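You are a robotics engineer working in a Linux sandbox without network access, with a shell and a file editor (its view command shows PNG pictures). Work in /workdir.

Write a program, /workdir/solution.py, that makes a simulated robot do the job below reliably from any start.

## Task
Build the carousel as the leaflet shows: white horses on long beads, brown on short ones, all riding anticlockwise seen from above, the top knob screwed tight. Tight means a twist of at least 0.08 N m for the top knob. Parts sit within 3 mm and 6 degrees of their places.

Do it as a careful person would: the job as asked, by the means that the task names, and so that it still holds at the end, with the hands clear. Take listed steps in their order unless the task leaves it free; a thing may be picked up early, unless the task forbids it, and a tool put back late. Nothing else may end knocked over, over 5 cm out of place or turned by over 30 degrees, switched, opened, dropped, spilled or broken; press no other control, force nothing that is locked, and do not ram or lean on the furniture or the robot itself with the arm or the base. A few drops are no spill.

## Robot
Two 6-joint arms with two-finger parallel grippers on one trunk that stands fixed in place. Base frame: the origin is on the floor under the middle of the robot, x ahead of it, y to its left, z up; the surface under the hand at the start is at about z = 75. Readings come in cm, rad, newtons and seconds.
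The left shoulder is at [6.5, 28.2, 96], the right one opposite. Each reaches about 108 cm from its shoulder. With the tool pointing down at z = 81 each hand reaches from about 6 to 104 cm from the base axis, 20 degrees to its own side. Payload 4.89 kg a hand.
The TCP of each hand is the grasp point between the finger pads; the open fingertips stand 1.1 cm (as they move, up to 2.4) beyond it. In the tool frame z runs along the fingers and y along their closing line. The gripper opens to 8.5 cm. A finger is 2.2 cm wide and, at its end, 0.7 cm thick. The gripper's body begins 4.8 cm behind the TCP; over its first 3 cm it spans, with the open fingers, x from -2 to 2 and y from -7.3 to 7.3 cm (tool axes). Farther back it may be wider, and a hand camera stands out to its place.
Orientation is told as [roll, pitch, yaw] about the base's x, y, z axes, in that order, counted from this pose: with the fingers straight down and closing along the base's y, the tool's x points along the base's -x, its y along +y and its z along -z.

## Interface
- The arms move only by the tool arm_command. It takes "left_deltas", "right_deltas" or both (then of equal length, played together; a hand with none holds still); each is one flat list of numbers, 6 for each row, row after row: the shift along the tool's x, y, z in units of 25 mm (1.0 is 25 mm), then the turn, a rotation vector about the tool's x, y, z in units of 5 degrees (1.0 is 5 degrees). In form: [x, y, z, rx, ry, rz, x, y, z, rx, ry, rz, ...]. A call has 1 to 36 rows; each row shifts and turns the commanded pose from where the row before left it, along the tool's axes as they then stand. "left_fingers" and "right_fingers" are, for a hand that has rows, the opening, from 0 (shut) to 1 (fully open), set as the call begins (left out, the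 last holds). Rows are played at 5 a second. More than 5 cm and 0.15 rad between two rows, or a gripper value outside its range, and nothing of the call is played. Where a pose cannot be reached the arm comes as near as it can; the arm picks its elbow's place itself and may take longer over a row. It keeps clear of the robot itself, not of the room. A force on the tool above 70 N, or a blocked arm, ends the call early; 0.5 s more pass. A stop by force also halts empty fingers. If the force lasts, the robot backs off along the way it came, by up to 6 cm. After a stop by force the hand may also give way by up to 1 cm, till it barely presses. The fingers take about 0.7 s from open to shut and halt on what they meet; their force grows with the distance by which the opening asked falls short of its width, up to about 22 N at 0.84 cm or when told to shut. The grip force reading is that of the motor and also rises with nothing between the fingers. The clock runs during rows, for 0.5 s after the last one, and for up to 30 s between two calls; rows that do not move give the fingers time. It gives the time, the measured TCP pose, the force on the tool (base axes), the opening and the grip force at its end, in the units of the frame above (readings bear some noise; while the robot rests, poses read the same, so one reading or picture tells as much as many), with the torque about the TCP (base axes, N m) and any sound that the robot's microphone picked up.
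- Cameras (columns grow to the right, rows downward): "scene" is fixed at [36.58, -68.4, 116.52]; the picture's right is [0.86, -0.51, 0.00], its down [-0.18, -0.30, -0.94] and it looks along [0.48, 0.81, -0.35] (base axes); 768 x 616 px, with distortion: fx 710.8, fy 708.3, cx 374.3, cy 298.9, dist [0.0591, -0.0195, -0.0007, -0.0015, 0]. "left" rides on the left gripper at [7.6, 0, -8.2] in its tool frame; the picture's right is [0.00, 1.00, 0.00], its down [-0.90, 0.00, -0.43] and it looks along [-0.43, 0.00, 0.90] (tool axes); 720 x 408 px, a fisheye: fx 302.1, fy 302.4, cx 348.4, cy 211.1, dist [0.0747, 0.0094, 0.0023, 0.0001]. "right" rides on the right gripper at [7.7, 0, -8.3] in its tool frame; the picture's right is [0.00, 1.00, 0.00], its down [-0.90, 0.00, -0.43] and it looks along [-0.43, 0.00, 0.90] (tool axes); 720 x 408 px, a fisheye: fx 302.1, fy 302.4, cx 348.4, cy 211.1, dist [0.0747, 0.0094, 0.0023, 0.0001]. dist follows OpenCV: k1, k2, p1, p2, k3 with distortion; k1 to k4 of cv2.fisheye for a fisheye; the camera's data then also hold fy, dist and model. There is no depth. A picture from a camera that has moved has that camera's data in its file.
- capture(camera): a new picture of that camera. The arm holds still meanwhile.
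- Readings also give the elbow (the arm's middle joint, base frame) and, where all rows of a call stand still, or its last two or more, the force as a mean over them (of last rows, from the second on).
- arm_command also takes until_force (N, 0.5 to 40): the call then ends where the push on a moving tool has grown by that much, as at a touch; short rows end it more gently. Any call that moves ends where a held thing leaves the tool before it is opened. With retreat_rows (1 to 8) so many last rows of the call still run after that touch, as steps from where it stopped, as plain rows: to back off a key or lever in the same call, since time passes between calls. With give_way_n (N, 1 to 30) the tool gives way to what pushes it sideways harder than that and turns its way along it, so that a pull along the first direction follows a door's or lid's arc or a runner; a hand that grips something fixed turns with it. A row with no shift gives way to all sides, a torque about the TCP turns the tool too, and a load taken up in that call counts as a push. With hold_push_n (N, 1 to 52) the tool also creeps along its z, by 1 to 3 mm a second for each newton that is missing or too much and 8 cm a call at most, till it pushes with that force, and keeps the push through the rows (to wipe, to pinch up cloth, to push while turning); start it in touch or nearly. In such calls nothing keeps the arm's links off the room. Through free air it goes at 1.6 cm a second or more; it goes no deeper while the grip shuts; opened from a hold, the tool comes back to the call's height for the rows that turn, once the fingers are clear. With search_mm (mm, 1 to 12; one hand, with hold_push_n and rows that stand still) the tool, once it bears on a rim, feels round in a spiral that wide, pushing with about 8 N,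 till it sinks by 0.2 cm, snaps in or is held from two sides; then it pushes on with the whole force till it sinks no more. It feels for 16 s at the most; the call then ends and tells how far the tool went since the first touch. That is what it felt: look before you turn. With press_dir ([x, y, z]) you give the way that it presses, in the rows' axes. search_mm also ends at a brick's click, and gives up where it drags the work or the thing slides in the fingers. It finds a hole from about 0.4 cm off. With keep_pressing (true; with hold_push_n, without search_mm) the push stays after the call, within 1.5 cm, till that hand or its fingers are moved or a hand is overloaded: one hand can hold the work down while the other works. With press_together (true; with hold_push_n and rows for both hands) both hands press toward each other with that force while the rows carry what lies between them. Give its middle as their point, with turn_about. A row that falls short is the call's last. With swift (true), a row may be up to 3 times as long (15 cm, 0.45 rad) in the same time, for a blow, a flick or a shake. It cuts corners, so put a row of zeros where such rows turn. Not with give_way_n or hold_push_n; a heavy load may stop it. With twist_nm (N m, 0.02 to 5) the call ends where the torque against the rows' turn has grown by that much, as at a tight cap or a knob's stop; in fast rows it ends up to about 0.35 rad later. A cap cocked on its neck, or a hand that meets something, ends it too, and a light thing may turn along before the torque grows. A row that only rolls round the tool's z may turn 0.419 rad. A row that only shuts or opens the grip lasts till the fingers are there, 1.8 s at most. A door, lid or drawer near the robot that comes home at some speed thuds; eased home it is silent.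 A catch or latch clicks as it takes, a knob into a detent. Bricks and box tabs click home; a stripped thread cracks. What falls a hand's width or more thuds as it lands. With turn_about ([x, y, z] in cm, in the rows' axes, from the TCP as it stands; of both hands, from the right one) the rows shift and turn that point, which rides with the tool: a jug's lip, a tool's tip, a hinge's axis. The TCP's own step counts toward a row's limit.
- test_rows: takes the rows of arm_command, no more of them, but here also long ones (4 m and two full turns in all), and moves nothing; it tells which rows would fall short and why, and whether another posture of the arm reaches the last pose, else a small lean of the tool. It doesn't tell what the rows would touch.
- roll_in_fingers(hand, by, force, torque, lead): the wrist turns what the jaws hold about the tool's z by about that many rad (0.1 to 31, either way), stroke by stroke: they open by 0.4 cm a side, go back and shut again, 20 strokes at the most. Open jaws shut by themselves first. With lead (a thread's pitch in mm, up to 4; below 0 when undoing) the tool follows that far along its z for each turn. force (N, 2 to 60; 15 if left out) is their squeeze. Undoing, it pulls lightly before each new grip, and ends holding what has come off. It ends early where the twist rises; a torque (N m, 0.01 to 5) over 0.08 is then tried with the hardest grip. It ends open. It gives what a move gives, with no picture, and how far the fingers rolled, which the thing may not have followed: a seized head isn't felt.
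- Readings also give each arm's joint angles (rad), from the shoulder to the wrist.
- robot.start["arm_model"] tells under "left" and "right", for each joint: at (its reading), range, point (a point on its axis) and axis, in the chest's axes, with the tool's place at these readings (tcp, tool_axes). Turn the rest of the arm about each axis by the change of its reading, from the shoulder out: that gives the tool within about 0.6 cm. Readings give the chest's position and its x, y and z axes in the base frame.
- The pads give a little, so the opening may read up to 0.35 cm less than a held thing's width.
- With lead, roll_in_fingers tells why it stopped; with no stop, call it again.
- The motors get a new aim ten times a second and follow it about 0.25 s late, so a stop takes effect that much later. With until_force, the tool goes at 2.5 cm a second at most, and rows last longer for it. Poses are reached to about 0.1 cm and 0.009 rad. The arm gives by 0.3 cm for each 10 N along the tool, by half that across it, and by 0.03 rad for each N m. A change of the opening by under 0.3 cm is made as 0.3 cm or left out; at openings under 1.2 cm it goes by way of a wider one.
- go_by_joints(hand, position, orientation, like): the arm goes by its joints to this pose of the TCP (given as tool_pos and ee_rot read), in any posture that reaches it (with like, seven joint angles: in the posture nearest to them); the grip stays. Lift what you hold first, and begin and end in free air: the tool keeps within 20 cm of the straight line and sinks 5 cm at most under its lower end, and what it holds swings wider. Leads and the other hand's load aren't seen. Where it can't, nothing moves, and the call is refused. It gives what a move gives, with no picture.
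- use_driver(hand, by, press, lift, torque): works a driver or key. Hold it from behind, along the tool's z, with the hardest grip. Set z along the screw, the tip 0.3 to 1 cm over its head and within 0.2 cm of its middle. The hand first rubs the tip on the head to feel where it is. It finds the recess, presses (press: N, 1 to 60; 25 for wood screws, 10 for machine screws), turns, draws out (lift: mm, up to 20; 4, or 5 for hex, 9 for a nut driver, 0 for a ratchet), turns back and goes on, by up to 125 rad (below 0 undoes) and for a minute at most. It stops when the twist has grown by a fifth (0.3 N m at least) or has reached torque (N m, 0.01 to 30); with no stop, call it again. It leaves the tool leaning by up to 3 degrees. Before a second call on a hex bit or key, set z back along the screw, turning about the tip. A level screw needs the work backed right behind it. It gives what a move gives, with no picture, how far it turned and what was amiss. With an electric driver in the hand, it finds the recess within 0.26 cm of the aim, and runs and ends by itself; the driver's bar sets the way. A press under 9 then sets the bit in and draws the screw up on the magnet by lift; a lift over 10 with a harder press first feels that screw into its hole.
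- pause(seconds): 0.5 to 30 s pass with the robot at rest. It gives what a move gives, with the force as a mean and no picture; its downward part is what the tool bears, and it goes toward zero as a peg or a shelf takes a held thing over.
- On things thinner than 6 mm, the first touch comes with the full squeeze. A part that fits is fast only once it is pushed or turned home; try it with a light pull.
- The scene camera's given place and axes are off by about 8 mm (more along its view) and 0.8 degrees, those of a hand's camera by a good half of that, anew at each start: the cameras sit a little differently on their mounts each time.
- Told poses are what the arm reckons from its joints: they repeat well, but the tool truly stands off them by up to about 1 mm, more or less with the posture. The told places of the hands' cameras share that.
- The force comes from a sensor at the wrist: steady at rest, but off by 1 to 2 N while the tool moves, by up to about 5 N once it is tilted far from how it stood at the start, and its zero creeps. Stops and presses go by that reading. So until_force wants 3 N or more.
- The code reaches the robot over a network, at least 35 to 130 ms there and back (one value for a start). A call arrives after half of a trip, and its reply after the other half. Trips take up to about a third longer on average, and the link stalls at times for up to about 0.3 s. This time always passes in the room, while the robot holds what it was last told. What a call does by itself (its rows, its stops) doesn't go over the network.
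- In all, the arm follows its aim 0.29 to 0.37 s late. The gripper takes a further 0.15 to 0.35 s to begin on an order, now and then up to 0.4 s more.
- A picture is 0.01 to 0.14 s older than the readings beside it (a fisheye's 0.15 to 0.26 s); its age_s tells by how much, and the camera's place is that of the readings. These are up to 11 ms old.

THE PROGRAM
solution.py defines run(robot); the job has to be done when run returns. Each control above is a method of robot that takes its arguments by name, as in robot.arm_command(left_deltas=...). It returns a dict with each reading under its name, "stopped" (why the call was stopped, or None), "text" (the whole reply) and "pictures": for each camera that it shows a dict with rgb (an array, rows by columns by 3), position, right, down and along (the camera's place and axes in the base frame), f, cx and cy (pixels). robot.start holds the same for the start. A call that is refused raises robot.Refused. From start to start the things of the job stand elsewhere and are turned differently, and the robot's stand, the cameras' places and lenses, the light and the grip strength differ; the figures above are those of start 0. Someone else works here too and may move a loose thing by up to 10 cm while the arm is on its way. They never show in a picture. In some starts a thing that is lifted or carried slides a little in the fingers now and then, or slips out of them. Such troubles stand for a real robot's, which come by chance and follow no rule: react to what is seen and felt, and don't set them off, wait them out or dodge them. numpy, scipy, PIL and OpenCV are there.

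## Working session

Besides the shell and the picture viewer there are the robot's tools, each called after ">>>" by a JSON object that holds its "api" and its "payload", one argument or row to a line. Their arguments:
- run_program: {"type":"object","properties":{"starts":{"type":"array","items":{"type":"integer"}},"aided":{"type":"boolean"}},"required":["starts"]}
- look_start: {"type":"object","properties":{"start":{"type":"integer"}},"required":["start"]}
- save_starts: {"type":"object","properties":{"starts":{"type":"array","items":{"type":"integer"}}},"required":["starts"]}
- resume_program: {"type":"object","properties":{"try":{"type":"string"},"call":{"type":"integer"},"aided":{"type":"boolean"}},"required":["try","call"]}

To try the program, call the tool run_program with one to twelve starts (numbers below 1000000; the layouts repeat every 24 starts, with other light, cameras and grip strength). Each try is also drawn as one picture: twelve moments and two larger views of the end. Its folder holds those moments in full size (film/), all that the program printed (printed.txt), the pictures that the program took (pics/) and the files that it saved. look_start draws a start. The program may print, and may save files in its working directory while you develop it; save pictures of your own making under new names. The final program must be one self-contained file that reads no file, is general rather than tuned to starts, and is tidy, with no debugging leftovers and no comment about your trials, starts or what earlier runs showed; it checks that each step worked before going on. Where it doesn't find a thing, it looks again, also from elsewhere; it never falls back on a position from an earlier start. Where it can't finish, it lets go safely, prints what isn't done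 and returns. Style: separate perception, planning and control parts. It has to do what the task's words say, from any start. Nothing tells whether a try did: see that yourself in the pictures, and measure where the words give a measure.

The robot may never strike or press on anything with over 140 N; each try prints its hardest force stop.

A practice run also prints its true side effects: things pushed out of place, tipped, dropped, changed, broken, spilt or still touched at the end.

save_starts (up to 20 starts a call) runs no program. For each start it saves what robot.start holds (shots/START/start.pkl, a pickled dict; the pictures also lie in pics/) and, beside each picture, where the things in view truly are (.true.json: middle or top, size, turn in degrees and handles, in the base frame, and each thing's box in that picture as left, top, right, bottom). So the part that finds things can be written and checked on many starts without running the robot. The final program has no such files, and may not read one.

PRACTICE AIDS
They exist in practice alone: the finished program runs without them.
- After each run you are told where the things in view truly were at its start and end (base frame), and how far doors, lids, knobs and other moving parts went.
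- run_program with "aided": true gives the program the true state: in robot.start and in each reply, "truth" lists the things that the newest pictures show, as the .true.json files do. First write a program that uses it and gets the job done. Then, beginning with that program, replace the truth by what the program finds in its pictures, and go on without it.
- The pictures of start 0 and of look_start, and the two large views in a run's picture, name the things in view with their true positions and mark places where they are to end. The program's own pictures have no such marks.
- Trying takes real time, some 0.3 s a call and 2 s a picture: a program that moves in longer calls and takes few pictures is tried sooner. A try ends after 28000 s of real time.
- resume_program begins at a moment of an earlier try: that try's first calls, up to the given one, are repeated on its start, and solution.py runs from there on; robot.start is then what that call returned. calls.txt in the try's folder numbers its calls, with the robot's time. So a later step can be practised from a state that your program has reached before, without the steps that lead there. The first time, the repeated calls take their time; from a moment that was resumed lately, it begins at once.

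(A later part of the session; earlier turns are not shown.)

```bash
cd /workdir; ls; ls src dev; wc -l src/*; cat build.py; cat src/00_head.py src/10_geometry.py
```

```text
build.py
dev
pics
runs
shots
solution.py
src
start0
tr.py
v
dev:
aid.py
c0.py
c1.py
c2.py
cal004.pkl
cal005.pkl
col1.pkl
col1.py
col2.py
crop.py
data.py
e1.py
e10.py
e2.py
e3.py
e4.py
e5.py
e5lib.py
e6.py
e7.py
e8.py
e9.py
f1.py
f2.py
f3.py
f4.py
fake.py
k0.py
lib.py
m1.py
m2.py
meas.py
mont.py
p1.py
p2.py
t1.py
t2.py
xlib.py
ylib.py

src:
00_head.py
10_geometry.py
20_kit.py
30_camera.py
35_fit.py
40_find.py
45_close.py
50_planning.py
55_steps.py
60_control.py
   11 src/00_head.py
  194 src/10_geometry.py
  244 src/20_kit.py
  145 src/30_camera.py
  155 src/35_fit.py
  139 src/40_find.py
   98 src/45_close.py
  191 src/50_planning.py
  189 src/55_steps.py
   50 src/60_control.py
 1416 total
import glob,sys
files=sorted(glob.glob('/workdir/src/[0-9]*.py'))
def text(upto='99',extra=()):
    return ('\n\n\n'.join(open(f).read().strip('\n') for f in [f for f in files if f.split('/')[-1][:2]<=upto]+list(extra))+'\n')
if __name__=='__main__':
    upto=sys.argv[1] if len(sys.argv)>1 else '99'
    open('/workdir/solution.py','w').write(text(upto,sys.argv[2:]))
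    open('/workdir/dev/lib.py','w').write(text())
"""Build the toy carousel with two arms and their hand cameras. Lengths are in cm, angles in rad."""

import functools
import itertools
from dataclasses import dataclass, field

import cv2
import numpy as np
from scipy import ndimage
from scipy.optimize import least_squares
from scipy.spatial.transform import Rotation
# =============================================================================
# GEOMETRY: frames, the kinematics of the arms and the shape of the gripper
# =============================================================================

UP = np.array([0.0, 0.0, 1.0])
SIDES = {"left": 1, "right": -1}
TOOL_DOWN = np.diag([-1.0, 1.0, -1.0])

SHOULDER = np.array([6.0, 42.0, 96.0])
UPPER_ARM, FOREARM, WRIST_SIDE, WRIST_LINK, TOOL_LENGTH = 42.5, 39.2, 13.4, 10.0, 24.2
JOINT_LOW = np.array([-2.9, -1.6, 0.3, -1.1, 0.35, -3.02])
JOINT_HIGH = np.array([2.9, 1.9, 2.7, 4.7, 2.8, 3.02])
FULL_OPENING, PAD_HALF = 8.5, 1.1


def unit(v):
    return v / (np.linalg.norm(v, axis=-1, keepdims=True) + 1e-12)


def wrap(angle, period=2 * np.pi):
    return (angle + period / 2) % period - period / 2


def frame(position=(0.0, 0.0, 0.0), rotation=np.eye(3)):
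    """Homogeneous transforms; leading axes of the arguments broadcast."""
    position, rotation = np.asarray(position, float), np.asarray(rotation, float)
    out = np.zeros(np.broadcast_shapes(position.shape[:-1], rotation.shape[:-2]) + (4, 4))
    out[..., :3, :3], out[..., :3, 3], out[..., 3, 3] = rotation, position, 1.0
    return out


def origin(pose):
    return pose[..., :3, 3]


def axis(pose, index):
    return pose[..., :3, index]


def inverse(pose):
    back = np.swapaxes(pose[..., :3, :3], -1, -2)
    return frame(-(back @ pose[..., :3, 3:])[..., 0], back)


def apply(pose, points):
    """Points (n, 3) seen from the outer frame of one pose or of many."""
    return np.asarray(points, float) @ np.swapaxes(pose[..., :3, :3], -1, -2) + pose[..., None, :3, 3]


def shifted(pose, offset):
    return frame(origin(pose) + offset, pose[..., :3, :3])


def rotation_of(vector):
    vector = np.array(vector, float)
    return Rotation.from_rotvec(vector.reshape(-1, 3)).as_matrix().reshape(vector.shape + (3,))


def rotation_vector(rotation):
    return Rotation.from_matrix(rotation.reshape(-1, 3, 3)).as_rotvec().reshape(rotation.shape[:-1])


def about(direction, angle):
    return rotation_of(np.multiply.outer(angle, np.asarray(direction, float)))


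def turned(pose, centre, rotation):
    """The pose after a rotation, given in base axes, about a point."""
    return frame(centre - rotation @ centre, rotation) @ pose


def swing_between(a, b):
    """The least rotation that takes direction a to direction b."""
    normal = np.cross(a, b)
    return rotation_of(unit(normal) * np.arctan2(np.linalg.norm(normal), a @ b))


def bearing(vector):
    return np.arctan2(vector[..., 1], vector[..., 0])


def angle_between(a, b):
    return np.arccos(np.clip((unit(a) * unit(b)).sum(-1), -1.0, 1.0))


def tool_rotation(azimuth, tilt):
    """Fingers closing level, camera toward the azimuth; a positive tilt points the fingers that way."""
    return about(UP, azimuth) @ about((0, -1, 0), tilt) @ about(UP, np.pi) @ TOOL_DOWN


def arm_plane(side, first_joint):
    heading = -SIDES[side] * first_joint
    cos, sin, zero = np.cos(heading), np.sin(heading), np.zeros_like(heading)
    return np.stack([cos, sin, zero], -1), np.stack([-sin, cos, zero], -1) * SIDES[side]


def joints_for(side, tool):
    """Joint angles (elbow up) for tool poses, and how far they stay inside their ranges."""
    sign = SIDES[side]
    along = axis(tool, 2)
    wrist = origin(tool) - TOOL_LENGTH * along - SHOULDER * (1, sign, 1)
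    offset = np.arcsin(np.minimum(1.0, WRIST_SIDE / np.linalg.norm(wrist[..., :2], axis=-1)))
    q1 = -sign * bearing(wrist) - offset
    ahead, outward = arm_plane(side, q1)
    pitch = np.arctan2(-(along * ahead).sum(-1), -along[..., 2])
    reach = (wrist * ahead).sum(-1) - WRIST_LINK * np.cos(pitch)
    height = wrist[..., 2] + WRIST_LINK * np.sin(pitch)
    bend = (reach ** 2 + height ** 2 - UPPER_ARM ** 2 - FOREARM ** 2) / (2 * UPPER_ARM * FOREARM)
    q3 = np.arccos(np.clip(bend, -1.0, 1.0))
    q2 = np.arctan2(reach, height) - np.arctan2(FOREARM * np.sin(q3), UPPER_ARM + FOREARM * np.cos(q3))
    q5 = np.pi / 2 + np.arcsin(np.clip((along * outward).sum(-1), -1.0, 1.0))
    unrolled = np.sin(pitch)[..., None] * UP - np.cos(pitch)[..., None] * ahead
    q6 = -sign * np.arctan2((axis(tool, 0) * np.cross(along, unrolled)).sum(-1), (axis(tool, 0) * unrolled).sum(-1))
    joints = np.stack([q1, q2, q3, q2 + q3 - pitch, q5, q6], -1)
    return joints, np.minimum(joints - JOINT_LOW, JOINT_HIGH - joints).min(-1)


def arm_chain(side, joints):
    """Tool poses for joint angles, and the links as (start, end, radius)."""
    q1, q2, q3, q4, q5, q6 = (joints[..., i:i + 1] for i in range(6))
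    ahead, outward = arm_plane(side, q1[..., 0])
    shoulder = SHOULDER * (1, SIDES[side], 1) + 0 * ahead
    elbow = shoulder + UPPER_ARM * (np.sin(q2) * ahead + np.cos(q2) * UP)
    forearm_end = elbow + FOREARM * (np.sin(q2 + q3) * ahead + np.cos(q2 + q3) * UP)
    pitch = q2 + q3 - q4
    link = np.cos(pitch) * ahead - np.sin(pitch) * UP
    along = -(np.sin(pitch) * ahead + np.cos(pitch) * UP) * np.sin(q5) - outward * np.cos(q5)
    across = -link * np.cos(q6) + SIDES[side] * np.cross(along, link) * np.sin(q6)
    knee = forearm_end - WRIST_SIDE * outward
    wrist = knee + WRIST_LINK * link
    tool = frame(wrist + TOOL_LENGTH * along, np.stack([across, np.cross(along, across), along], -1))
    links = [(elbow - 13.8 * outward, elbow, 5.5), (elbow, forearm_end, 4.0),
             (forearm_end + 2 * outward, knee, 4.0), (knee - link, wrist + link, 4.0)]
    return tool, links


def straight(start, goal, step=4.0, turn=0.12):
    """Evenly spaced poses on the straight way from start (left out) to goal."""
    shift = origin(goal) - origin(start)
    spin = rotation_vector(goal[:3, :3] @ start[:3, :3].T)
    count = max(1, int(np.ceil(max(np.linalg.norm(shift) / step, np.linalg.norm(spin) / turn))))
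    share = np.arange(1, count + 1)[:, None] / count
    return frame(origin(start) + share * shift, rotation_of(share * spin) @ start[:3, :3])


def circling(start, centre, angle, turn=0.06):
    """Poses that carry start round the vertical through centre."""
    count = max(1, int(np.ceil(abs(angle) / turn)))
    return turned(start, centre, about(UP, angle * np.arange(1, count + 1) / count))


def swinging(side, start, goal, step=4.0, turn=0.135):
    """Poses from start (left out) to goal with all joints moving evenly."""
    first, last = joints_for(side, start)[0], joints_for(side, goal)[0]
    fine = arm_chain(side, np.linspace(first, last, 41))[0]
    shifts = np.linalg.norm(np.diff(origin(fine), axis=0), axis=1)
    spins = np.linalg.norm(rotation_vector((inverse(fine[:-1]) @ fine[1:])[:, :3, :3]), axis=1)
    count = max(1, int(np.ceil(40 * max(shifts.max() / step, spins.max() / turn))))
    return arm_chain(side, np.linspace(first, last, count + 1)[1:])[0]


def fingertip(opening):
    """How far the fingertips stand beyond the TCP."""
    return np.sqrt(5.71 ** 2 - (opening / 2 - 0.49) ** 2) - 3.2


def balls_along(start, end, radius, margin, half_width=0.0):
    """Balls (x, y, z, radius + margin) that fill a bar of the tool, which may be wide along x."""
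    start, end = np.array(start, float), np.array(end, float)
    line = np.linspace(start, end, 2 + int(np.linalg.norm(end - start) / (0.45 + 0.6 * radius)))
    spread = max(0.0, half_width - radius)
    across = np.linspace(-spread, spread, 1 + int(np.ceil(2 * spread / (0.5 + 0.6 * radius))))
    return [(x + dx, y, z, radius + margin) for x, y, z in line for dx in across]


def gripper_balls(opening):
    half, tip = opening / 2, fingertip(opening)
    pin = (0, np.interp(opening, (2, 5), (5.9, 6.3)), np.interp(opening, (2, 5, 8.5), (-6.4, -7.2, -8.4)))
    finger = [(x, half + y, tip, 0.1) for x in (-PAD_HALF, PAD_HALF) for y in (0, 0.7)]
    finger += balls_along((0, half + 0.35, tip - 0.35), (0, half + 0.35, tip - 3.4), 0.35, 0.1, PAD_HALF)
    finger += balls_along((0, half + 0.7, tip - 1.2), (0, half + 0.7, tip - 3.6), 0.6, 0.15)
    finger += balls_along((0, half + 0.9, tip - 4.45), (0, half + 2.3, tip - 4.45), 0.75, 0.2, 1.35)
    finger += balls_along((0, 1.27, -7.7), (0, half + 0.8, tip - 4.6), 0.6, 0.2, 1.95)
    finger += balls_along((0, half + 2.5, tip - 4.8), pin, 0.7, 0.25, 1.5)
    finger += balls_along(pin, (0, 3.5, -9.5), 1.3, 0.3)
    body = balls_along((0, -1.6, -5.6), (0, 1.6, -5.6), 0.8, 0.2, 1.6)
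    body += balls_along((0, -2.4, -8.2), (0, 2.4, -8.2), 2.0, 0.3)
    body += balls_along((0, 0, -11.5), (0, 0, -24), 3.95, 0.4)
    body += balls_along((-4.3, 0, -9.3), (-4.3, 0, -10.8), 2.0, 0.3)
    body += balls_along((3.7, 0, -12), (7, 0, -10.5), 0.7, 0.2)
    body += balls_along((8.1, -0.7, -9.7), (8.1, 0.7, -9.7), 1.5, 0.3)
    body += [(x, y, z, 0.35) for x, z in ((8.8, -8.15), (6.2, -9.2), (7.6, -11.3), (9.9, -10.2)) for y in (-1.4, 0, 1.4)]
    finger = np.array(finger)
    return np.vstack([finger, finger * (1, -1, 1, 1), body])
```

```bash
cd /workdir; cat src/20_kit.py
```

```text
# =============================================================================
# THE KIT: shapes of the parts and of the board that they come on
# =============================================================================

TABLE_TOP, BOARD_TOP = 75.0, 75.9
BOARD_LOW, BOARD_HIGH = np.array([-24.0, -40.0]), np.array([10.0, 40.0])
SPINDLE_TOP, SOCKET_FLOOR, SOCKET_TOP = 18.2, 0.8, 2.2
SOCKETS = frame(rotation=about(UP, np.radians([0, 90, 180, 270]))) @ frame((5.2, 0, 0))


class Solid:
    """An anticlockwise profile, swept round z as (r, z) or, given a thickness, drawn out along y as (x, z)."""
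    CELL = 0.02

    def __init__(self, colour, profile, thickness=None, at=(0, 0, 0)):
        self.colour, self.thickness, self.at = colour, thickness, np.array(at, float)
        self.profile = np.array(profile, float)
        self.corner, self.far_corner = self.profile.min(0) - self.CELL, self.profile.max(0) + self.CELL
        mask = np.zeros(((self.far_corner - self.corner) / self.CELL).astype(int)[::-1] + 2, np.uint8)
        cv2.fillPoly(mask, [np.round((self.profile - self.corner) / self.CELL).astype(np.int32)], 1)
        self.field = (ndimage.distance_transform_edt(1 - mask) - ndimage.distance_transform_edt(mask)).T * self.CELL
        (x0, z0), (x1, z1) = self.profile.min(0), self.profile.max(0)
        self.low = self.at + ((x0, -thickness / 2, z0) if thickness else (-x1, -x1, z0))
        self.high = self.at + ((x1, thickness / 2, z1) if thickness else (x1, x1, z1))

    def distance(self, points):
        x, y, z = np.moveaxis(points - self.at, -1, 0)
        flat = np.stack([x if self.thickness else np.hypot(x, y), z], -1)
        inner = np.clip(flat, self.corner, self.far_corner)
        cell = ((inner - self.corner) / self.CELL + 0.5).astype(int)
        depth = self.field[cell[..., 0], cell[..., 1]]
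        beside = np.abs(y) - self.thickness / 2 if self.thickness else np.full(x.shape, -np.inf)
        outside = ((flat - inner) ** 2).sum(-1) + np.maximum(depth, 0) ** 2 + np.maximum(beside, 0) ** 2
        return np.sqrt(outside) + np.minimum(np.maximum(depth, beside), 0)

    def edges(self, eye, spacing):
        """Points where an outline may lie as seen from eye, with tangents and outward normals: (n, 3, 3)."""
        found = []
        lifted = np.insert(self.profile, 1, 0.0, axis=1)
        runs = np.roll(lifted, -1, 0) - lifted
        normals = unit(np.cross((0, 1, 0), runs))
        sideways = np.array([0.0, 1.0, 0.0])
        for start, run, normal, before in zip(lifted, runs, normals, np.roll(normals, 1, 0)):
            count = int(np.ceil(np.linalg.norm(run) / spacing))
            line = start + run * (np.arange(count)[:, None] + 0.5) / count
            convex = before @ run < 0
            if self.thickness:
                found += [(p + side * self.thickness / 2, run, normal + side) for side in (sideways, -sideways) for p in line]
                ys = np.linspace(-0.35, 0.35, 1 + int(self.thickness / spacing)) * self.thickness
                found += [(start + y * sideways, sideways, normal + before) for y in ys if convex]
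                continue
            if convex and start[0] > 0:
                turns = about(UP, np.linspace(0, 2 * np.pi, int(np.clip(6.3 * start[0] / spacing, 14, 90)), endpoint=False))
                found += list(np.array([start, sideways, normal + before]) @ turns.transpose(0, 2, 1))
            view = eye - self.at
            grazing = (normal @ start - normal[2] * view[2]) / (normal[0] * np.hypot(*view[:2]) + 1e-9)
            if normal[0] > 0.1 and abs(run[2]) > 0.25 and abs(grazing) < 1:
                for turn in about(UP, bearing(view) + np.arccos(grazing) * np.array([1, -1])):
                    found += [np.array([p, run, normal]) @ turn.T for p in line]
        found = np.array(found)
        found[:, 0] += self.at
        return found


def tube(colour, bore, radius, bottom, top, chamfer=0.0, at=(0, 0, 0)):
    rim = [(radius, bottom), (radius, top)]
    if chamfer:
        rim = [(radius - chamfer, bottom), (radius, bottom + chamfer), (radius, top - chamfer), (radius - chamfer, top)]
    return Solid(colour, [(bore, bottom), *rim, (bore, top)], at=at)


def horse(colour):
    rear = [(-2.22, 0), (-1.5, 0), (-1.15, 1.5), (-0.44, 1.5), (-0.44, 3.3), (-1.8, 3.45), (-2.22, 3.4)]
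    front = [(0.44, 1.5), (1.15, 1.5), (1.4, 0), (2.1, 0), (2.2, 3.0), (2.4, 4.0), (3.2, 3.9), (3.2, 4.4),
             (2.3, 5.2), (2.0, 5.6), (1.67, 5.2), (1.35, 3.93), (0.8, 3.3), (0.44, 3.3)]
    flank = [(-0.6, 1.5), (0.6, 1.5), (0.6, 3.3), (-0.6, 3.3)]
    tail = [(-2.9, 1.25), (-2.43, 2.3), (-2.1, 3.4), (-2.62, 3.25), (-2.92, 2.1)]
    return ([Solid(colour, rear, 1.5), Solid(colour, front, 1.5)]
            + [Solid(colour, plate, 0.3, (0, y, 0)) for plate in (flank, tail) for y in (-0.6, 0.6)])


@dataclass
class Pinch:
    """A way to hold a part: the point between the pads and the part's width there."""
    centre: tuple
    width: float
    closing: tuple = None       # None: any line across a round part
    floor: float = 0.0          # the pads stay above this height on the part
    depth: float = 1.0          # from the fingertips to the centre
    cost: float = 0.0


@dataclass(eq=False)
class Kind:
    """A shape with z along its hole and the origin at its foot."""
    name: str
    solids: list
    pinches: list = field(default_factory=list)
    count: int = 1
    period: float = 0.0         # the turn about z that leaves it looking the same; 0 if any does
    reversible: bool = False    # the same either way up

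    def __post_init__(self):
        self.low, self.high = np.min([s.low for s in self.solids], 0), np.max([s.high for s in self.solids], 0)
        self.middle, self.height = (self.low + self.high) / 2, self.high[2]
        self.radius = np.linalg.norm(self.high - self.middle)
        self.colour, self.round = self.solids[0].colour, not self.solids[0].thickness

    def distance(self, points):
        return np.min([solid.distance(points) for solid in self.solids], 0)

    def resting(self, step):
        """Poses, a step of yaw apart, in which the part can rest on level ground with its middle over the origin."""
        stances = [(frame(-self.middle * (1, 1, 0)), self.period or step)]
        for roll in [] if self.high[0] > 4 else [np.pi / 2] if self.round else [np.pi / 2, -np.pi / 2]:
            lying = frame(self.high[1] * UP, about((1, 0, 0), roll)) @ frame(-self.middle)
            stances.append((lying, np.pi if self.reversible else 2 * np.pi))
        return np.concatenate([frame(rotation=about(UP, np.arange(0, span - 1e-6, step))) @ pose for pose, span in stances])

    def turn_between(self, a, b):
        """How far two poses differ in rotation, leaving out turns that change nothing."""
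        tilt = angle_between(axis(a, 2), axis(b, 2))
        spin = bearing(b[:3, :3].T @ swing_between(axis(a, 2), axis(b, 2)) @ axis(a, 0))
        return max(min(tilt, np.pi - tilt) if self.reversible else tilt, abs(wrap(spin, self.period)) if self.period else 0)


HORSE_PINCHES = [Pinch((-0.35, 0, 1.1), 5.1, closing=(1, 0, 0), depth=0.1), Pinch((0, 0, 2.4), 1.5, closing=(0, 1, 0))]
BASE = Kind("base", [tube("blue", 0, 6.0, 0, 1.85), tube("wood", 0, 0.5, 2.0, 17.1), tube("steel", 0, 0.3, 17.0, SPINDLE_TOP, 0.1)])
DECK = Kind("deck", [tube("yellow", 0.56, 7.5, 0, SOCKET_FLOOR), tube("yellow", 0.56, 1.6, 0.5, 3.4)]
            + [tube("wood", 0.44, 0.9, SOCKET_FLOOR, SOCKET_TOP, at=at) for at in origin(SOCKETS)],
            [Pinch((0, 0, 2.4), 3.2, floor=0.9)], period=np.pi / 2)
COLUMN = Kind("column", [tube("teal", 0.58, 1.35, 0, 8.4)], [Pinch((0, 0, 4.2), 2.7), Pinch((0, 0, 6.8), 2.7)],
              reversible=True)
POLE = Kind("pole", [tube("gold", 0, 0.4, 0, 10.6, 0.08)], count=4, reversible=True,
            pinches=[Pinch((0, 0, 5.0), 0.8), Pinch((0, 0, 7.0), 0.8, cost=0.3), Pinch((0, 0, 9.2), 0.8, cost=0.8)])
LONG_BEAD = Kind("long bead", [tube("red", 0.48, 0.9, 0, 3.0, 0.07)], [Pinch((0, 0, 1.8), 1.8)], count=2, reversible=True)
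SHORT_BEAD = Kind("short bead", [tube("purple", 0.48, 0.9, 0, 1.4, 0.07)], [Pinch((0, 0, 0.9), 1.8)], count=2, reversible=True)
WHITE_HORSE = Kind("white horse", horse("white"), HORSE_PINCHES, count=2, period=2 * np.pi)
BROWN_HORSE = Kind("brown horse", horse("brown"), HORSE_PINCHES, count=2, period=2 * np.pi)
CANOPY = Kind("canopy", [Solid("striped", [(1.4, 0), (7.7, 0), (7.7, 1.33), (1.4, 2.85)]),
                         tube("wood", 0.56, 1.4, 1.2, 4.35)], [Pinch((0, 0, 3.7), 2.8, floor=2.8)])
KNOB = Kind("knob", [Solid("gold", [(0, 0), (0.9, 0), (0.9, 1.0), (1.4, 1.5), (1.4, 2.5), (0.15, 3.8), (0, 3.8)])],
            [Pinch((0, 0, 2.0), 2.8)])
LOOSE_KINDS = [DECK, CANOPY, COLUMN, POLE, WHITE_HORSE, BROWN_HORSE, KNOB, LONG_BEAD, SHORT_BEAD]

HOLDER = Kind("pole holder", [tube("wood", 0.44, 1.0, 0, 1.8)])
STOP = Kind("stop", [tube("wood", 0, 0.6, 0, 1.3)])
PEG = Kind("peg", [tube("wood", 0, 0.4, 0, 0.9)])
RAILS = Kind("rails", [Solid("wood", [(x, 0), (x + 0.6, 0), (x + 0.6, 0.6), (x, 0.6)], 4.5) for x in (-1.4, 0.8)])
LEAFLET = Kind("leaflet", [Solid("white", [(0, -1), (13, -1), (13, 27), (11, 27)], 50)])
FIXTURES = ([(HOLDER, -11, y) for y in (10, 15, 20, 25)] + [(PEG, -11, y) for y in (31, -10, -15, -20, -25)]
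            + [(STOP, x, y) for x in (-4.8, 4.8) for y in (-4.8, 4.8)]
            + [(RAILS, x, y) for x in (-3.1, 5.0) for y in (-13, 13)] + [(LEAFLET, 16, 0)])


@dataclass
class Mating:
    """How a part goes on. Heights are above the base's foot."""
    seat: float             # of the part's foot when it is home
    entry: float            # where it meets the spindle, a socket or a pole
    mouth: float = 0.0      # the lower end of its hole, above its own foot
    lead: float = 0.7       # how far it goes in before it is surely guided
    tilts: tuple = (25, 62)  # of the tool, in degrees: the camera sees down the hole and the hand clears the shaft


MATINGS = {
    DECK: Mating(2.2, SPINDLE_TOP, lead=1.8, tilts=(48, 62)),
    COLUMN: Mating(5.6, SPINDLE_TOP, lead=1.8, tilts=(28, 62)),
    POLE: Mating(3.0, 4.4, tilts=(14, 62)),
    LONG_BEAD: Mating(4.4, 13.6, tilts=(36, 62)),
    SHORT_BEAD: Mating(4.4, 13.6, tilts=(36, 62)),
    WHITE_HORSE: Mating(5.9, 13.6, mouth=1.5, tilts=(36, 62)),
    BROWN_HORSE: Mating(4.3, 13.6, mouth=1.5, tilts=(36, 62)),
    CANOPY: Mating(12.8, SPINDLE_TOP, mouth=1.2, lead=1.8),
    KNOB: Mating(17.9, SPINDLE_TOP, lead=0.15),
}
STACKS = [(POLE, LONG_BEAD, WHITE_HORSE), (POLE, SHORT_BEAD, BROWN_HORSE)] * 2


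@dataclass(eq=False)
class Thing:
    kind: Kind
    pose: np.ndarray
    loose: bool = True

    @property
    def middle(self):
        return apply(self.pose, [self.kind.middle])[0]

    @property
    def upright(self):
        return self.pose[2, 2] > 0.9

    def distance(self, points):
        return self.kind.distance(apply(inverse(self.pose), points))


class World:
    """What is known of the table: the board's place, every thing's pose and how far the carousel is built."""

    def __init__(self, base):
        self.board, self.base = base, Thing(BASE, base, loose=False)
        self.things = [self.base] + [Thing(kind, base @ frame((x, y, 0)), loose=False) for kind, x, y in FIXTURES]
        self.carousel, self.stacks = [self.base], [[] for _ in SOCKETS]

    @property
    def centre(self):
        return origin(self.base.pose)

    @property
    def deck(self):
        return self.of(DECK, loose=False)[0]

    def of(self, kind, loose=True):
        return [t for t in self.things if t.kind is kind and t.loose == loose]

    def socket(self, index):
        """A socket's place at the height of the base's foot, with x pointing outward."""
        return shifted(self.deck.pose @ SOCKETS[index], UP * (BOARD_TOP - self.deck.pose[2, 3]))

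    def seat(self, kind, socket=None):
        """The pose of a part that is home; at a socket it faces anticlockwise."""
        foot = self.base.pose if socket is None else self.socket(socket)
        return foot @ frame(MATINGS[kind].seat * UP, about(UP, np.pi / 2))

    def mount(self, thing, socket):
        thing.loose = False
        self.carousel.append(thing)
        if socket is not None:
            self.stacks[socket].append(thing)

    def move_carousel(self, shift=(0, 0, 0), turn=0.0):
        for thing in self.carousel:
            thing.pose = turned(thing.pose, self.centre, about(UP, turn))
        for thing in self.carousel:
            thing.pose = shifted(thing.pose, np.multiply(shift, (1, 1, 0)))

    def off_board(self, points):
        """Signed level distance of points from the board's outline."""
        local = apply(inverse(self.board), points)[..., :2]
        return np.maximum(BOARD_LOW - local, local - BOARD_HIGH).max(-1)

    def ground(self, points):
        return np.where(self.off_board(points) < 0, BOARD_TOP, TABLE_TOP)
```

```bash
cd /workdir; cat src/50_planning.py src/55_steps.py
```

```text
# =============================================================================
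# PLANNING: clearance, grasps and routes
# =============================================================================

PAD_GAP = 0.22
AZIMUTHS = np.radians(np.arange(-180, 180, 12))
TILTS = np.radians([-45, -38, -30, -15, 0, 15, 30, 38, 45, 50, 55, 60])


def load_balls(kind, in_hand):
    """Balls, in the tool's frame, that fill a held part."""
    step = 0.8 if kind.high[0] < 4 else 1.3
    spans = [np.linspace(low + 0.3, high - 0.3, 2 + int((high - low - 0.6) / step)) for low, high in zip(kind.low, kind.high)]
    grid = np.stack(np.meshgrid(*spans), -1).reshape(-1, 3)
    depth = kind.distance(grid)
    shell = grid[(depth < 0.1) & (depth > -step)]
    return np.c_[apply(in_hand, shell), np.full(len(shell), 0.45)]


def clearances(world, side, tools, balls, skip=()):
    """Room between the arm and the ground and each thing, (poses, things + 1); negative if out of reach."""
    joints, slack = joints_for(side, tools)
    things = [t for t in world.things if t not in skip]
    room = np.full((len(tools), len(things) + 1), -9.0)
    able = slack > 0
    if not able.any():
        return room
    points, radii = [apply(tools[able], balls[:, :3])], [balls[:, 3]]
    for (start, end, radius), count in zip(arm_chain(side, joints[able])[1], (2, 10, 6, 5)):
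        points.append(np.linspace(start, end, count, axis=1))
        radii.append(np.full(count, radius + 0.8))
    points, radii = np.concatenate(points, 1), np.concatenate(radii)
    ground = np.where(world.off_board(points) < radii, BOARD_TOP, TABLE_TOP)
    columns = [(points[..., 2] - ground - radii).min(1)]
    x, y, z = np.moveaxis(points, -1, 0).astype(np.float32, order="C")
    for thing in things:
        half = np.abs(thing.pose[:3, :3]) @ (thing.kind.high - thing.kind.middle)
        (mx, my, mz), (hx, hy, hz) = thing.middle.astype(np.float32), (half[:, None] + radii + 1.5).astype(np.float32)
        rows, cols = np.nonzero((z < mz + hz) & (np.abs(y - my) < hy) & (np.abs(x - mx) < hx))
        columns.append(np.full(len(points), 1.5))
        np.minimum.at(columns[-1], rows, thing.distance(points[rows, cols]) - radii[cols])
    room[able] = np.stack(columns, 1)
    return room


def crowding(world, side, tools, balls, skip=(), offsets=((0, 0, 0),)):
    """Cost of tool poses, each swept through offsets: infinite if one touches a thing or is out of reach."""
    offsets = np.broadcast_to(offsets, (len(tools),) + np.shape(offsets)[-2:])
    swept = shifted(tools[:, None], offsets)
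    joints, slack = joints_for(side, swept)
    slack, strain = slack.min(1), 0.6 * (joints[:, 0, 4] - np.pi / 2) ** 2 + 2 * np.maximum(0, 0.8 - joints[..., 2].min(1))
    cost, live = np.full(len(tools), np.inf), np.nonzero(slack > 0)[0]
    room = np.full((len(tools), len([t for t in world.things if t not in skip]) + 1), 9.0)
    for index in range(offsets.shape[1]):
        room[live] = np.minimum(room[live], clearances(world, side, swept[live, index], balls, skip))
        live = live[room[live].min(1) > 0]
    cost[live] = np.exp(-room[live] / 0.35).sum(1) + np.exp(-slack[live] / 0.04) + strain[live]
    return cost


def way_out(world, side, tools, opening):
    """For open fingers round a part: the cheapest straight way in and out, as cost and offset."""
    along = axis(tools, 2)
    level = unit(along * (1, 1, 0))
    ways = np.stack([unit(UP - along) * 4.5, -along * 4.5, UP * 4.5 + 0 * along, unit(0.25 * UP - level) * 4.5])
    balls = gripper_balls(opening)
    costs, live = np.full(ways.shape[:2], np.inf), np.isfinite(crowding(world, side, tools, balls))
    for index, way in enumerate(ways):
        offsets = way[live, None] * np.linspace(0, 1, 6)[:, None]
        costs[index, live] = crowding(world, side, tools[live], balls, offsets=offsets) + 0.05 * index
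    return costs.min(0), ways[costs.argmin(0), np.arange(len(tools))]


@dataclass
class Grasp:
    side: str
    pinch: Pinch
    tool: np.ndarray
    opening: float
    way: np.ndarray
    cost: float


def pinch_poses(world, thing, pinch):
    """Tool poses that take this pinch, with the pads clear of the ground now and once the part stands."""
    rotation, centre = thing.pose[:3, :3], apply(thing.pose, [pinch.centre])[0]
    if pinch.closing is None and thing.upright:
        lines = [about(UP, azimuth)[:, 1] for azimuth in AZIMUTHS]
    else:
        line = unit(np.cross(UP, rotation[:, 2])) if pinch.closing is None else rotation @ pinch.closing
        lines = [line, -line] if abs(line[2]) < 0.4 else []
    tools = []
    tip = fingertip(pinch.width)
    for line, tilt in itertools.product(lines, TILTS):
        level = tool_rotation(bearing(line) + np.pi / 2, tilt)
        aim = swing_between(level[:, 1], line * np.sign(line @ level[:, 1])) @ level
        corners = centre + np.array([(x, 0, pinch.depth) for x in (-PAD_HALF, PAD_HALF)]) @ aim.T
        shift = np.zeros(3)
        if not thing.upright and aim[:, 2] @ rotation[:, 2] < -0.5:
            shift += rotation[:, 2] * max(0.0, 0.1 + pinch.floor - apply(inverse(thing.pose), corners)[:, 2].min())
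        floor = world.ground(centre[None])[0] if not thing.upright else thing.pose[2, 3] + pinch.floor
        sag = abs(line[2]) * (pinch.width / 2 + 1.5)
        shift += UP * max(0.0, floor + PAD_GAP + sag - (corners + shift)[:, 2].min())
        tools.append(frame(centre + shift - (tip - pinch.depth) * aim[:, 2], aim))
    return np.array(tools).reshape(-1, 4, 4)


def find_grasps(world, thing, wanted=None):
    """All free grasps of a thing; wanted(tool poses in the part's frame) may narrow them down."""
    grasps = []
    for pinch in thing.kind.pinches:
        tools = pinch_poses(world, thing, pinch)
        if wanted:
            tools = tools[wanted(inverse(thing.pose) @ tools, pinch)]
        for side in SIDES:
            left = tools[joints_for(side, shifted(tools, 4 * UP))[1] > 0]
            for spare, penalty in ((1.5, 0.0), (0.8, 1.0)):
                costs, ways = way_out(world, side, left, pinch.width + spare)
                free = np.isfinite(costs)
                grasps += [Grasp(side, pinch, tool, pinch.width + spare, way, cost + penalty + pinch.cost)
                           for tool, way, cost in zip(left[free], ways[free], costs[free])]
                left = left[~free]
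    return sorted(grasps, key=lambda grasp: grasp.cost)


@dataclass
class Drop:
    """Where a held part goes: the tool's pose there, the height it comes down from, the way out."""
    tool: np.ndarray
    part: np.ndarray
    rise: float
    opening: float
    way: np.ndarray
    cost: float


def find_drops(world, side, thing, in_hand, width, seats, rise, costs=0.0):
    """The free ways to lower a held part from rise above onto one of the seats, and to let go of it."""
    tools = seats @ inverse(in_hand)
    column = np.linspace(0, rise, 2 + int(rise / 1.2))[:, None] * UP
    costs = costs + crowding(world, side, tools, gripper_balls(width), skip=[thing], offsets=column)
    drops, before = [], thing.pose
    for index in np.argsort(costs)[:6]:
        thing.pose = seats[index]
        for spare, penalty in ((1.4, 0.0), (0.7, 1.0)) if np.isfinite(costs[index]) else ():
            cost, way = way_out(world, side, tools[index:index + 1], width + spare)
            if np.isfinite(cost[0]):
                drops.append(Drop(tools[index], seats[index], rise, width + spare, way[0], costs[index] + cost[0] + penalty))
                break
    thing.pose = before
    return sorted(drops, key=lambda drop: drop.cost)


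def raised(side, tool, height, back):
    """The tool lifted to a height and drawn toward its shoulder, or None if the arm can't."""
    inward = unit((SHOULDER * (1, SIDES[side], 1) - origin(tool)) * (1, 1, 0))
    goal = shifted(tool, UP * max(0.0, height - tool[2, 3]) + back * inward)
    return goal if joints_for(side, goal)[1] > 0 else None


def refined(start, poses, step=1.0):
    return np.concatenate([straight(a, b, step, 0.05) for a, b in zip([start, *poses], poses)])


def find_route(world, side, start, goal, balls, skip=()):
    """Poses from start to goal: straight if there is room, else up, across and down."""
    ends = clearances(world, side, np.array([start, goal]), balls, skip)

    def is_free(first, poses, margin):
        if not len(poses):
            return True
        fine = refined(first, poses)
        gaps = np.linalg.norm(origin(fine)[:, None] - np.array([origin(start), origin(goal)]), axis=2)
        needed = np.minimum(margin, (np.minimum(ends, margin) - 0.15 + 0.03 * gaps[..., None]).min(1))
        return (clearances(world, side, fine, balls, skip) > np.maximum(needed, -1.0)).all()

    for margin in (1.2, 0.3):
        for height, back in [(0, 0)] + [(h, b) for b in (0, 8, 16, 26) for h in (88, 93, 98, 104, 111)]:
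            legs = []
            for end in (start, goal):
                tops = [raised(side, end, height, b) for b in (0, back)]
                ways = [straight(end, top) for top in tops if top is not None]
                legs.append(next((way for way in ways if is_free(end, way, margin)), None))
            if legs[0] is None or legs[1] is None:
                continue
            across = swinging(side, legs[0][-1], legs[1][-1])
            if is_free(legs[0][-1], across, margin):
                poses = np.concatenate([legs[0], across, legs[1][-2::-1], [goal]])
                moved = np.abs(np.diff(np.concatenate([[start], poses]), axis=0)).max((1, 2)) > 1e-6
                return poses[moved] if moved.any() else poses[-1:]
    return None
# =============================================================================
# PLANNING: which part to take, how, and where to bring it
# =============================================================================

HOVER = 0.6
WORK_BEARINGS = np.radians([135, 155, 180, 205, 225])


@dataclass
class Plan:
    thing: Thing
    grasp: Grasp
    cost: float
    turn: float = 0.0       # of the deck, to be made first


def tilt_in(part_frame_tools):
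    return np.degrees(np.arctan2(part_frame_tools[..., 2, 0], -part_frame_tools[..., 2, 2]))


def fit_for_mating(kind):
    """A filter for the grasps from which a part can be put on directly."""
    low, high = MATINGS[kind].tilts

    def wanted(tools, pinch):
        from_outside = kind.round or (pinch.closing[0] == 1) & (tools[:, 1, 2] > 0)
        return (tilt_in(tools) > low) & (tilt_in(tools) < high) & from_outside
    return wanted


def both_ways_up(thing):
    """Gives a lying part that is the same either way up each of its two poses in turn."""
    yield thing.pose
    if thing.kind.reversible and not thing.upright:
        thing.pose = turned(thing.pose, thing.middle, about(UP, np.pi))
        yield thing.pose


def seats_for(world, kind, socket):
    """All poses that a part may have when it is home, and how far above them it has to come in."""
    spins = frame(rotation=about(UP, AZIMUTHS if kind.round else np.zeros(1)))
    return world.seat(kind, socket) @ spins, MATINGS[kind].entry - MATINGS[kind].seat + HOVER


def spare_places(world, thing):
    """Poses on free parts of the board where a part can be stood, and their costs."""
    spots = apply(world.board, np.stack(np.meshgrid(np.arange(-20.0, 8), np.arange(-36.0, 37), [0.0]), -1).reshape(-1, 3))
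    room = np.min([other.distance(spots + lift * UP) for other in world.things if other is not thing for lift in (0.4, 2.5)], 0)
    costs = (0.5 * np.maximum(0, 7.5 - room) + 0.03 * np.abs(spots[:, 1] - thing.middle[1])
             + 0.04 * np.maximum(0, np.abs(spots[:, 1]) - 18) + 0.03 * np.abs(spots[:, 0] - 72))
    costs[(room < thing.kind.high[0] + 0.8) | (np.linalg.norm(spots - world.centre, axis=1) < 9.5 + thing.kind.high[0])] = np.inf
    yaws = AZIMUTHS[::2]
    facing = np.zeros(len(yaws)) if thing.kind.round else 3 * np.maximum(0, np.abs(wrap(yaws + np.pi / 2)) - 0.75)
    seats, prices = [], []
    for _ in range(7):
        index = costs.argmin()
        seats += list(frame(spots[index], about(UP, yaws)))
        prices += list(costs[index] + facing)
        costs[np.linalg.norm(spots - spots[index], axis=1) < 6] = np.inf
    return np.array(seats), np.array(prices)


def joint_travel(side, a, b):
    return np.abs(joints_for(side, a)[0] - joints_for(side, b)[0]).max(-1)


def cheapest_pair(world, thing, grasps, seats, rise, prices=0.0):
    """The plan with the grasp that makes taking a part and setting it on one of the seats cheapest, or None."""
    best, drops = None, {}
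    for grasp in grasps:
        if best and grasp.cost > best.cost - 0.3:
            break
        in_hand = inverse(grasp.tool) @ thing.pose
        key = (grasp.side, id(grasp.pinch), *np.round(in_hand[:3, 2], 1)) if thing.kind.round else id(grasp)
        if key not in drops:
            drops[key] = find_drops(world, grasp.side, thing, in_hand, grasp.pinch.width, seats, rise, prices)
        for drop in drops[key]:
            cost = grasp.cost + drop.cost + 0.15 * joint_travel(grasp.side, grasp.tool, drop.tool)
            if best is None or cost < best.cost:
                best = Plan(thing, grasp, cost)
    return best


def turn_to_front(world, socket, heading):
    return wrap(heading - bearing(axis(world.socket(socket), 0)))


def plan_mating(world, kind, socket, shunned=()):
    """A plan that takes a part of this kind straight to its seat, after a turn of the deck if need be; or None."""
    turns = [0.0]
    if socket is not None and any(world.stacks):
        turns = [0.0] * int(abs(turn_to_front(world, socket, np.pi)) < 1.0) + list(turn_to_front(world, socket, WORK_BEARINGS))
    best = None
    for thing in sorted(world.of(kind), key=lambda t: (not t.upright, abs(t.middle[1] - world.centre[1]))):
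        for pose in both_ways_up(thing):
            grasps = [g for g in find_grasps(world, thing, fit_for_mating(kind)) if not is_shunned(g, shunned)]
            for turn in turns if grasps else ():
                price = 1.5 + 0.8 * abs(turn) if turn else 0.0
                if best and best.cost < grasps[0].cost + price + 0.5:
                    continue
                world.move_carousel(turn=turn)
                plan = cheapest_pair(world, thing, grasps, *seats_for(world, kind, socket), price)
                world.move_carousel(turn=-turn)
                if plan and (best is None or plan.cost < best.cost):
                    best, plan.turn, chosen = plan, turn, pose
        if best and best.cost < 5:
            break
    if best:
        best.thing.pose = chosen
    return best


def is_shunned(grasp, shunned):
    return any(np.abs(grasp.tool - tool).max() < 0.3 for tool in shunned)


def plan_staging(world, things, shunned=()):
    """A plan that stands one of these parts on a free place from where it is easy to take; or None."""
    best = None
    for thing in things:
        seats, prices = spare_places(world, thing)
        for pose in both_ways_up(thing):
            grasps = find_grasps(world, thing, lambda tools, pinch: (tilt_in(tools) > -47) & (tilt_in(tools) < 62))
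            grasps = [grasp for grasp in grasps if not is_shunned(grasp, shunned)]
            plan = cheapest_pair(world, thing, grasps, seats, 2.0, prices)
            if plan and (best is None or plan.cost < best.cost):
                best, chosen = plan, pose
    if best:
        best.thing.pose = chosen
    return best


def neighbours(world, things):
    """The small loose parts that stand round these things, nearest first."""
    gaps = {other: min(thing.distance(other.middle[None])[0] for thing in things) for other in world.things
            if other.loose and other not in things and other.kind not in (POLE, DECK, CANOPY)}
    return sorted((other for other in gaps if gaps[other] < 14), key=gaps.get)


def under_deck(world):
    """The loose parts that stand where the deck will turn."""
    ring = world.centre + 7.6 * about(UP, AZIMUTHS / 2 + np.array([[0], [np.pi]])).reshape(-1, 3, 3)[:, 0] + 2.4 * UP
    return [t for t in world.things if t.loose and t.kind is not DECK and t.distance(ring).min() < 0.3]


def plan_drag(world, angle):
    """A grasp of a pole's top and how much of the turn it can give the deck; or None."""
    pinch = POLE.pinches[-1]
    balls = gripper_balls(pinch.width + 1.5)
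    for share in (1.0, 0.5, 0.34, 0.2):
        best = None
        for pole, side in itertools.product([stack[0] for stack in world.stacks if stack], SIDES):
            tools = pinch_poses(world, pole, pinch)
            tools = tools[np.isin(np.round(tilt_in(tools)), (-30, 30, 45))]
            arcs = turned(tools[:, None], world.centre, about(UP, angle * share * np.linspace(0, 1, 9)))
            joints, slack = joints_for(side, shifted(arcs[:, :, None], np.array([0 * UP, 4 * UP])))
            arcs = arcs[(slack.min((1, 2)) > 0.04) & (np.abs(np.diff(joints, axis=1)).max((1, 2, 3)) < 0.8)]
            costs, ways = way_out(world, side, arcs[:, 0], pinch.width + 1.5)
            costs = costs + crowding(world, side, arcs.reshape(-1, 4, 4), balls, world.carousel).reshape(-1, 9).max(1, initial=0)
            if np.isfinite(costs).any() and (best is None or costs.min() < best.cost):
                index = costs.argmin()
                best = Grasp(side, pinch, arcs[index, 0], pinch.width + 1.5, ways[index], costs[index])
        if best:
            return best, angle * share
    return None


def standoffs(hover, kind):
    """Tool poses back from the hover, from where the camera sees past the held part to its entry."""
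    back = -unit(axis(hover, 0) * (1, 1, 0))
    reach = kind.high[1] + (3.6 if kind is POLE else 2.4)
    return [shifted(hover, back * reach + lift * UP) for lift in (0.4, 2.0, 4.5, 8.0)]


def knob_tool(world, azimuth, height):
    return frame(world.centre * (1, 1, 0) + height * UP, tool_rotation(azimuth + np.pi, np.radians(-30)))


def plan_strokes(world, height):
    """The arm with the widest easy swing round the knob, and the azimuths where a stroke begins and ends."""
    azimuths, options = np.radians(np.arange(80, -81, -5)), []
    for side in SIDES:
        tools = np.array([knob_tool(world, azimuth, height) for azimuth in azimuths])
        easy = joints_for(side, shifted(tools[:, None], np.array([0 * UP, 4 * UP])))[1].min(1) > 0.1
        runs, count = ndimage.label(easy)
        for run in range(1, count + 1):
            span = azimuths[runs == run]
            options.append((len(span), side, span[0], span[-1]))
    return max(options)[1:]
```

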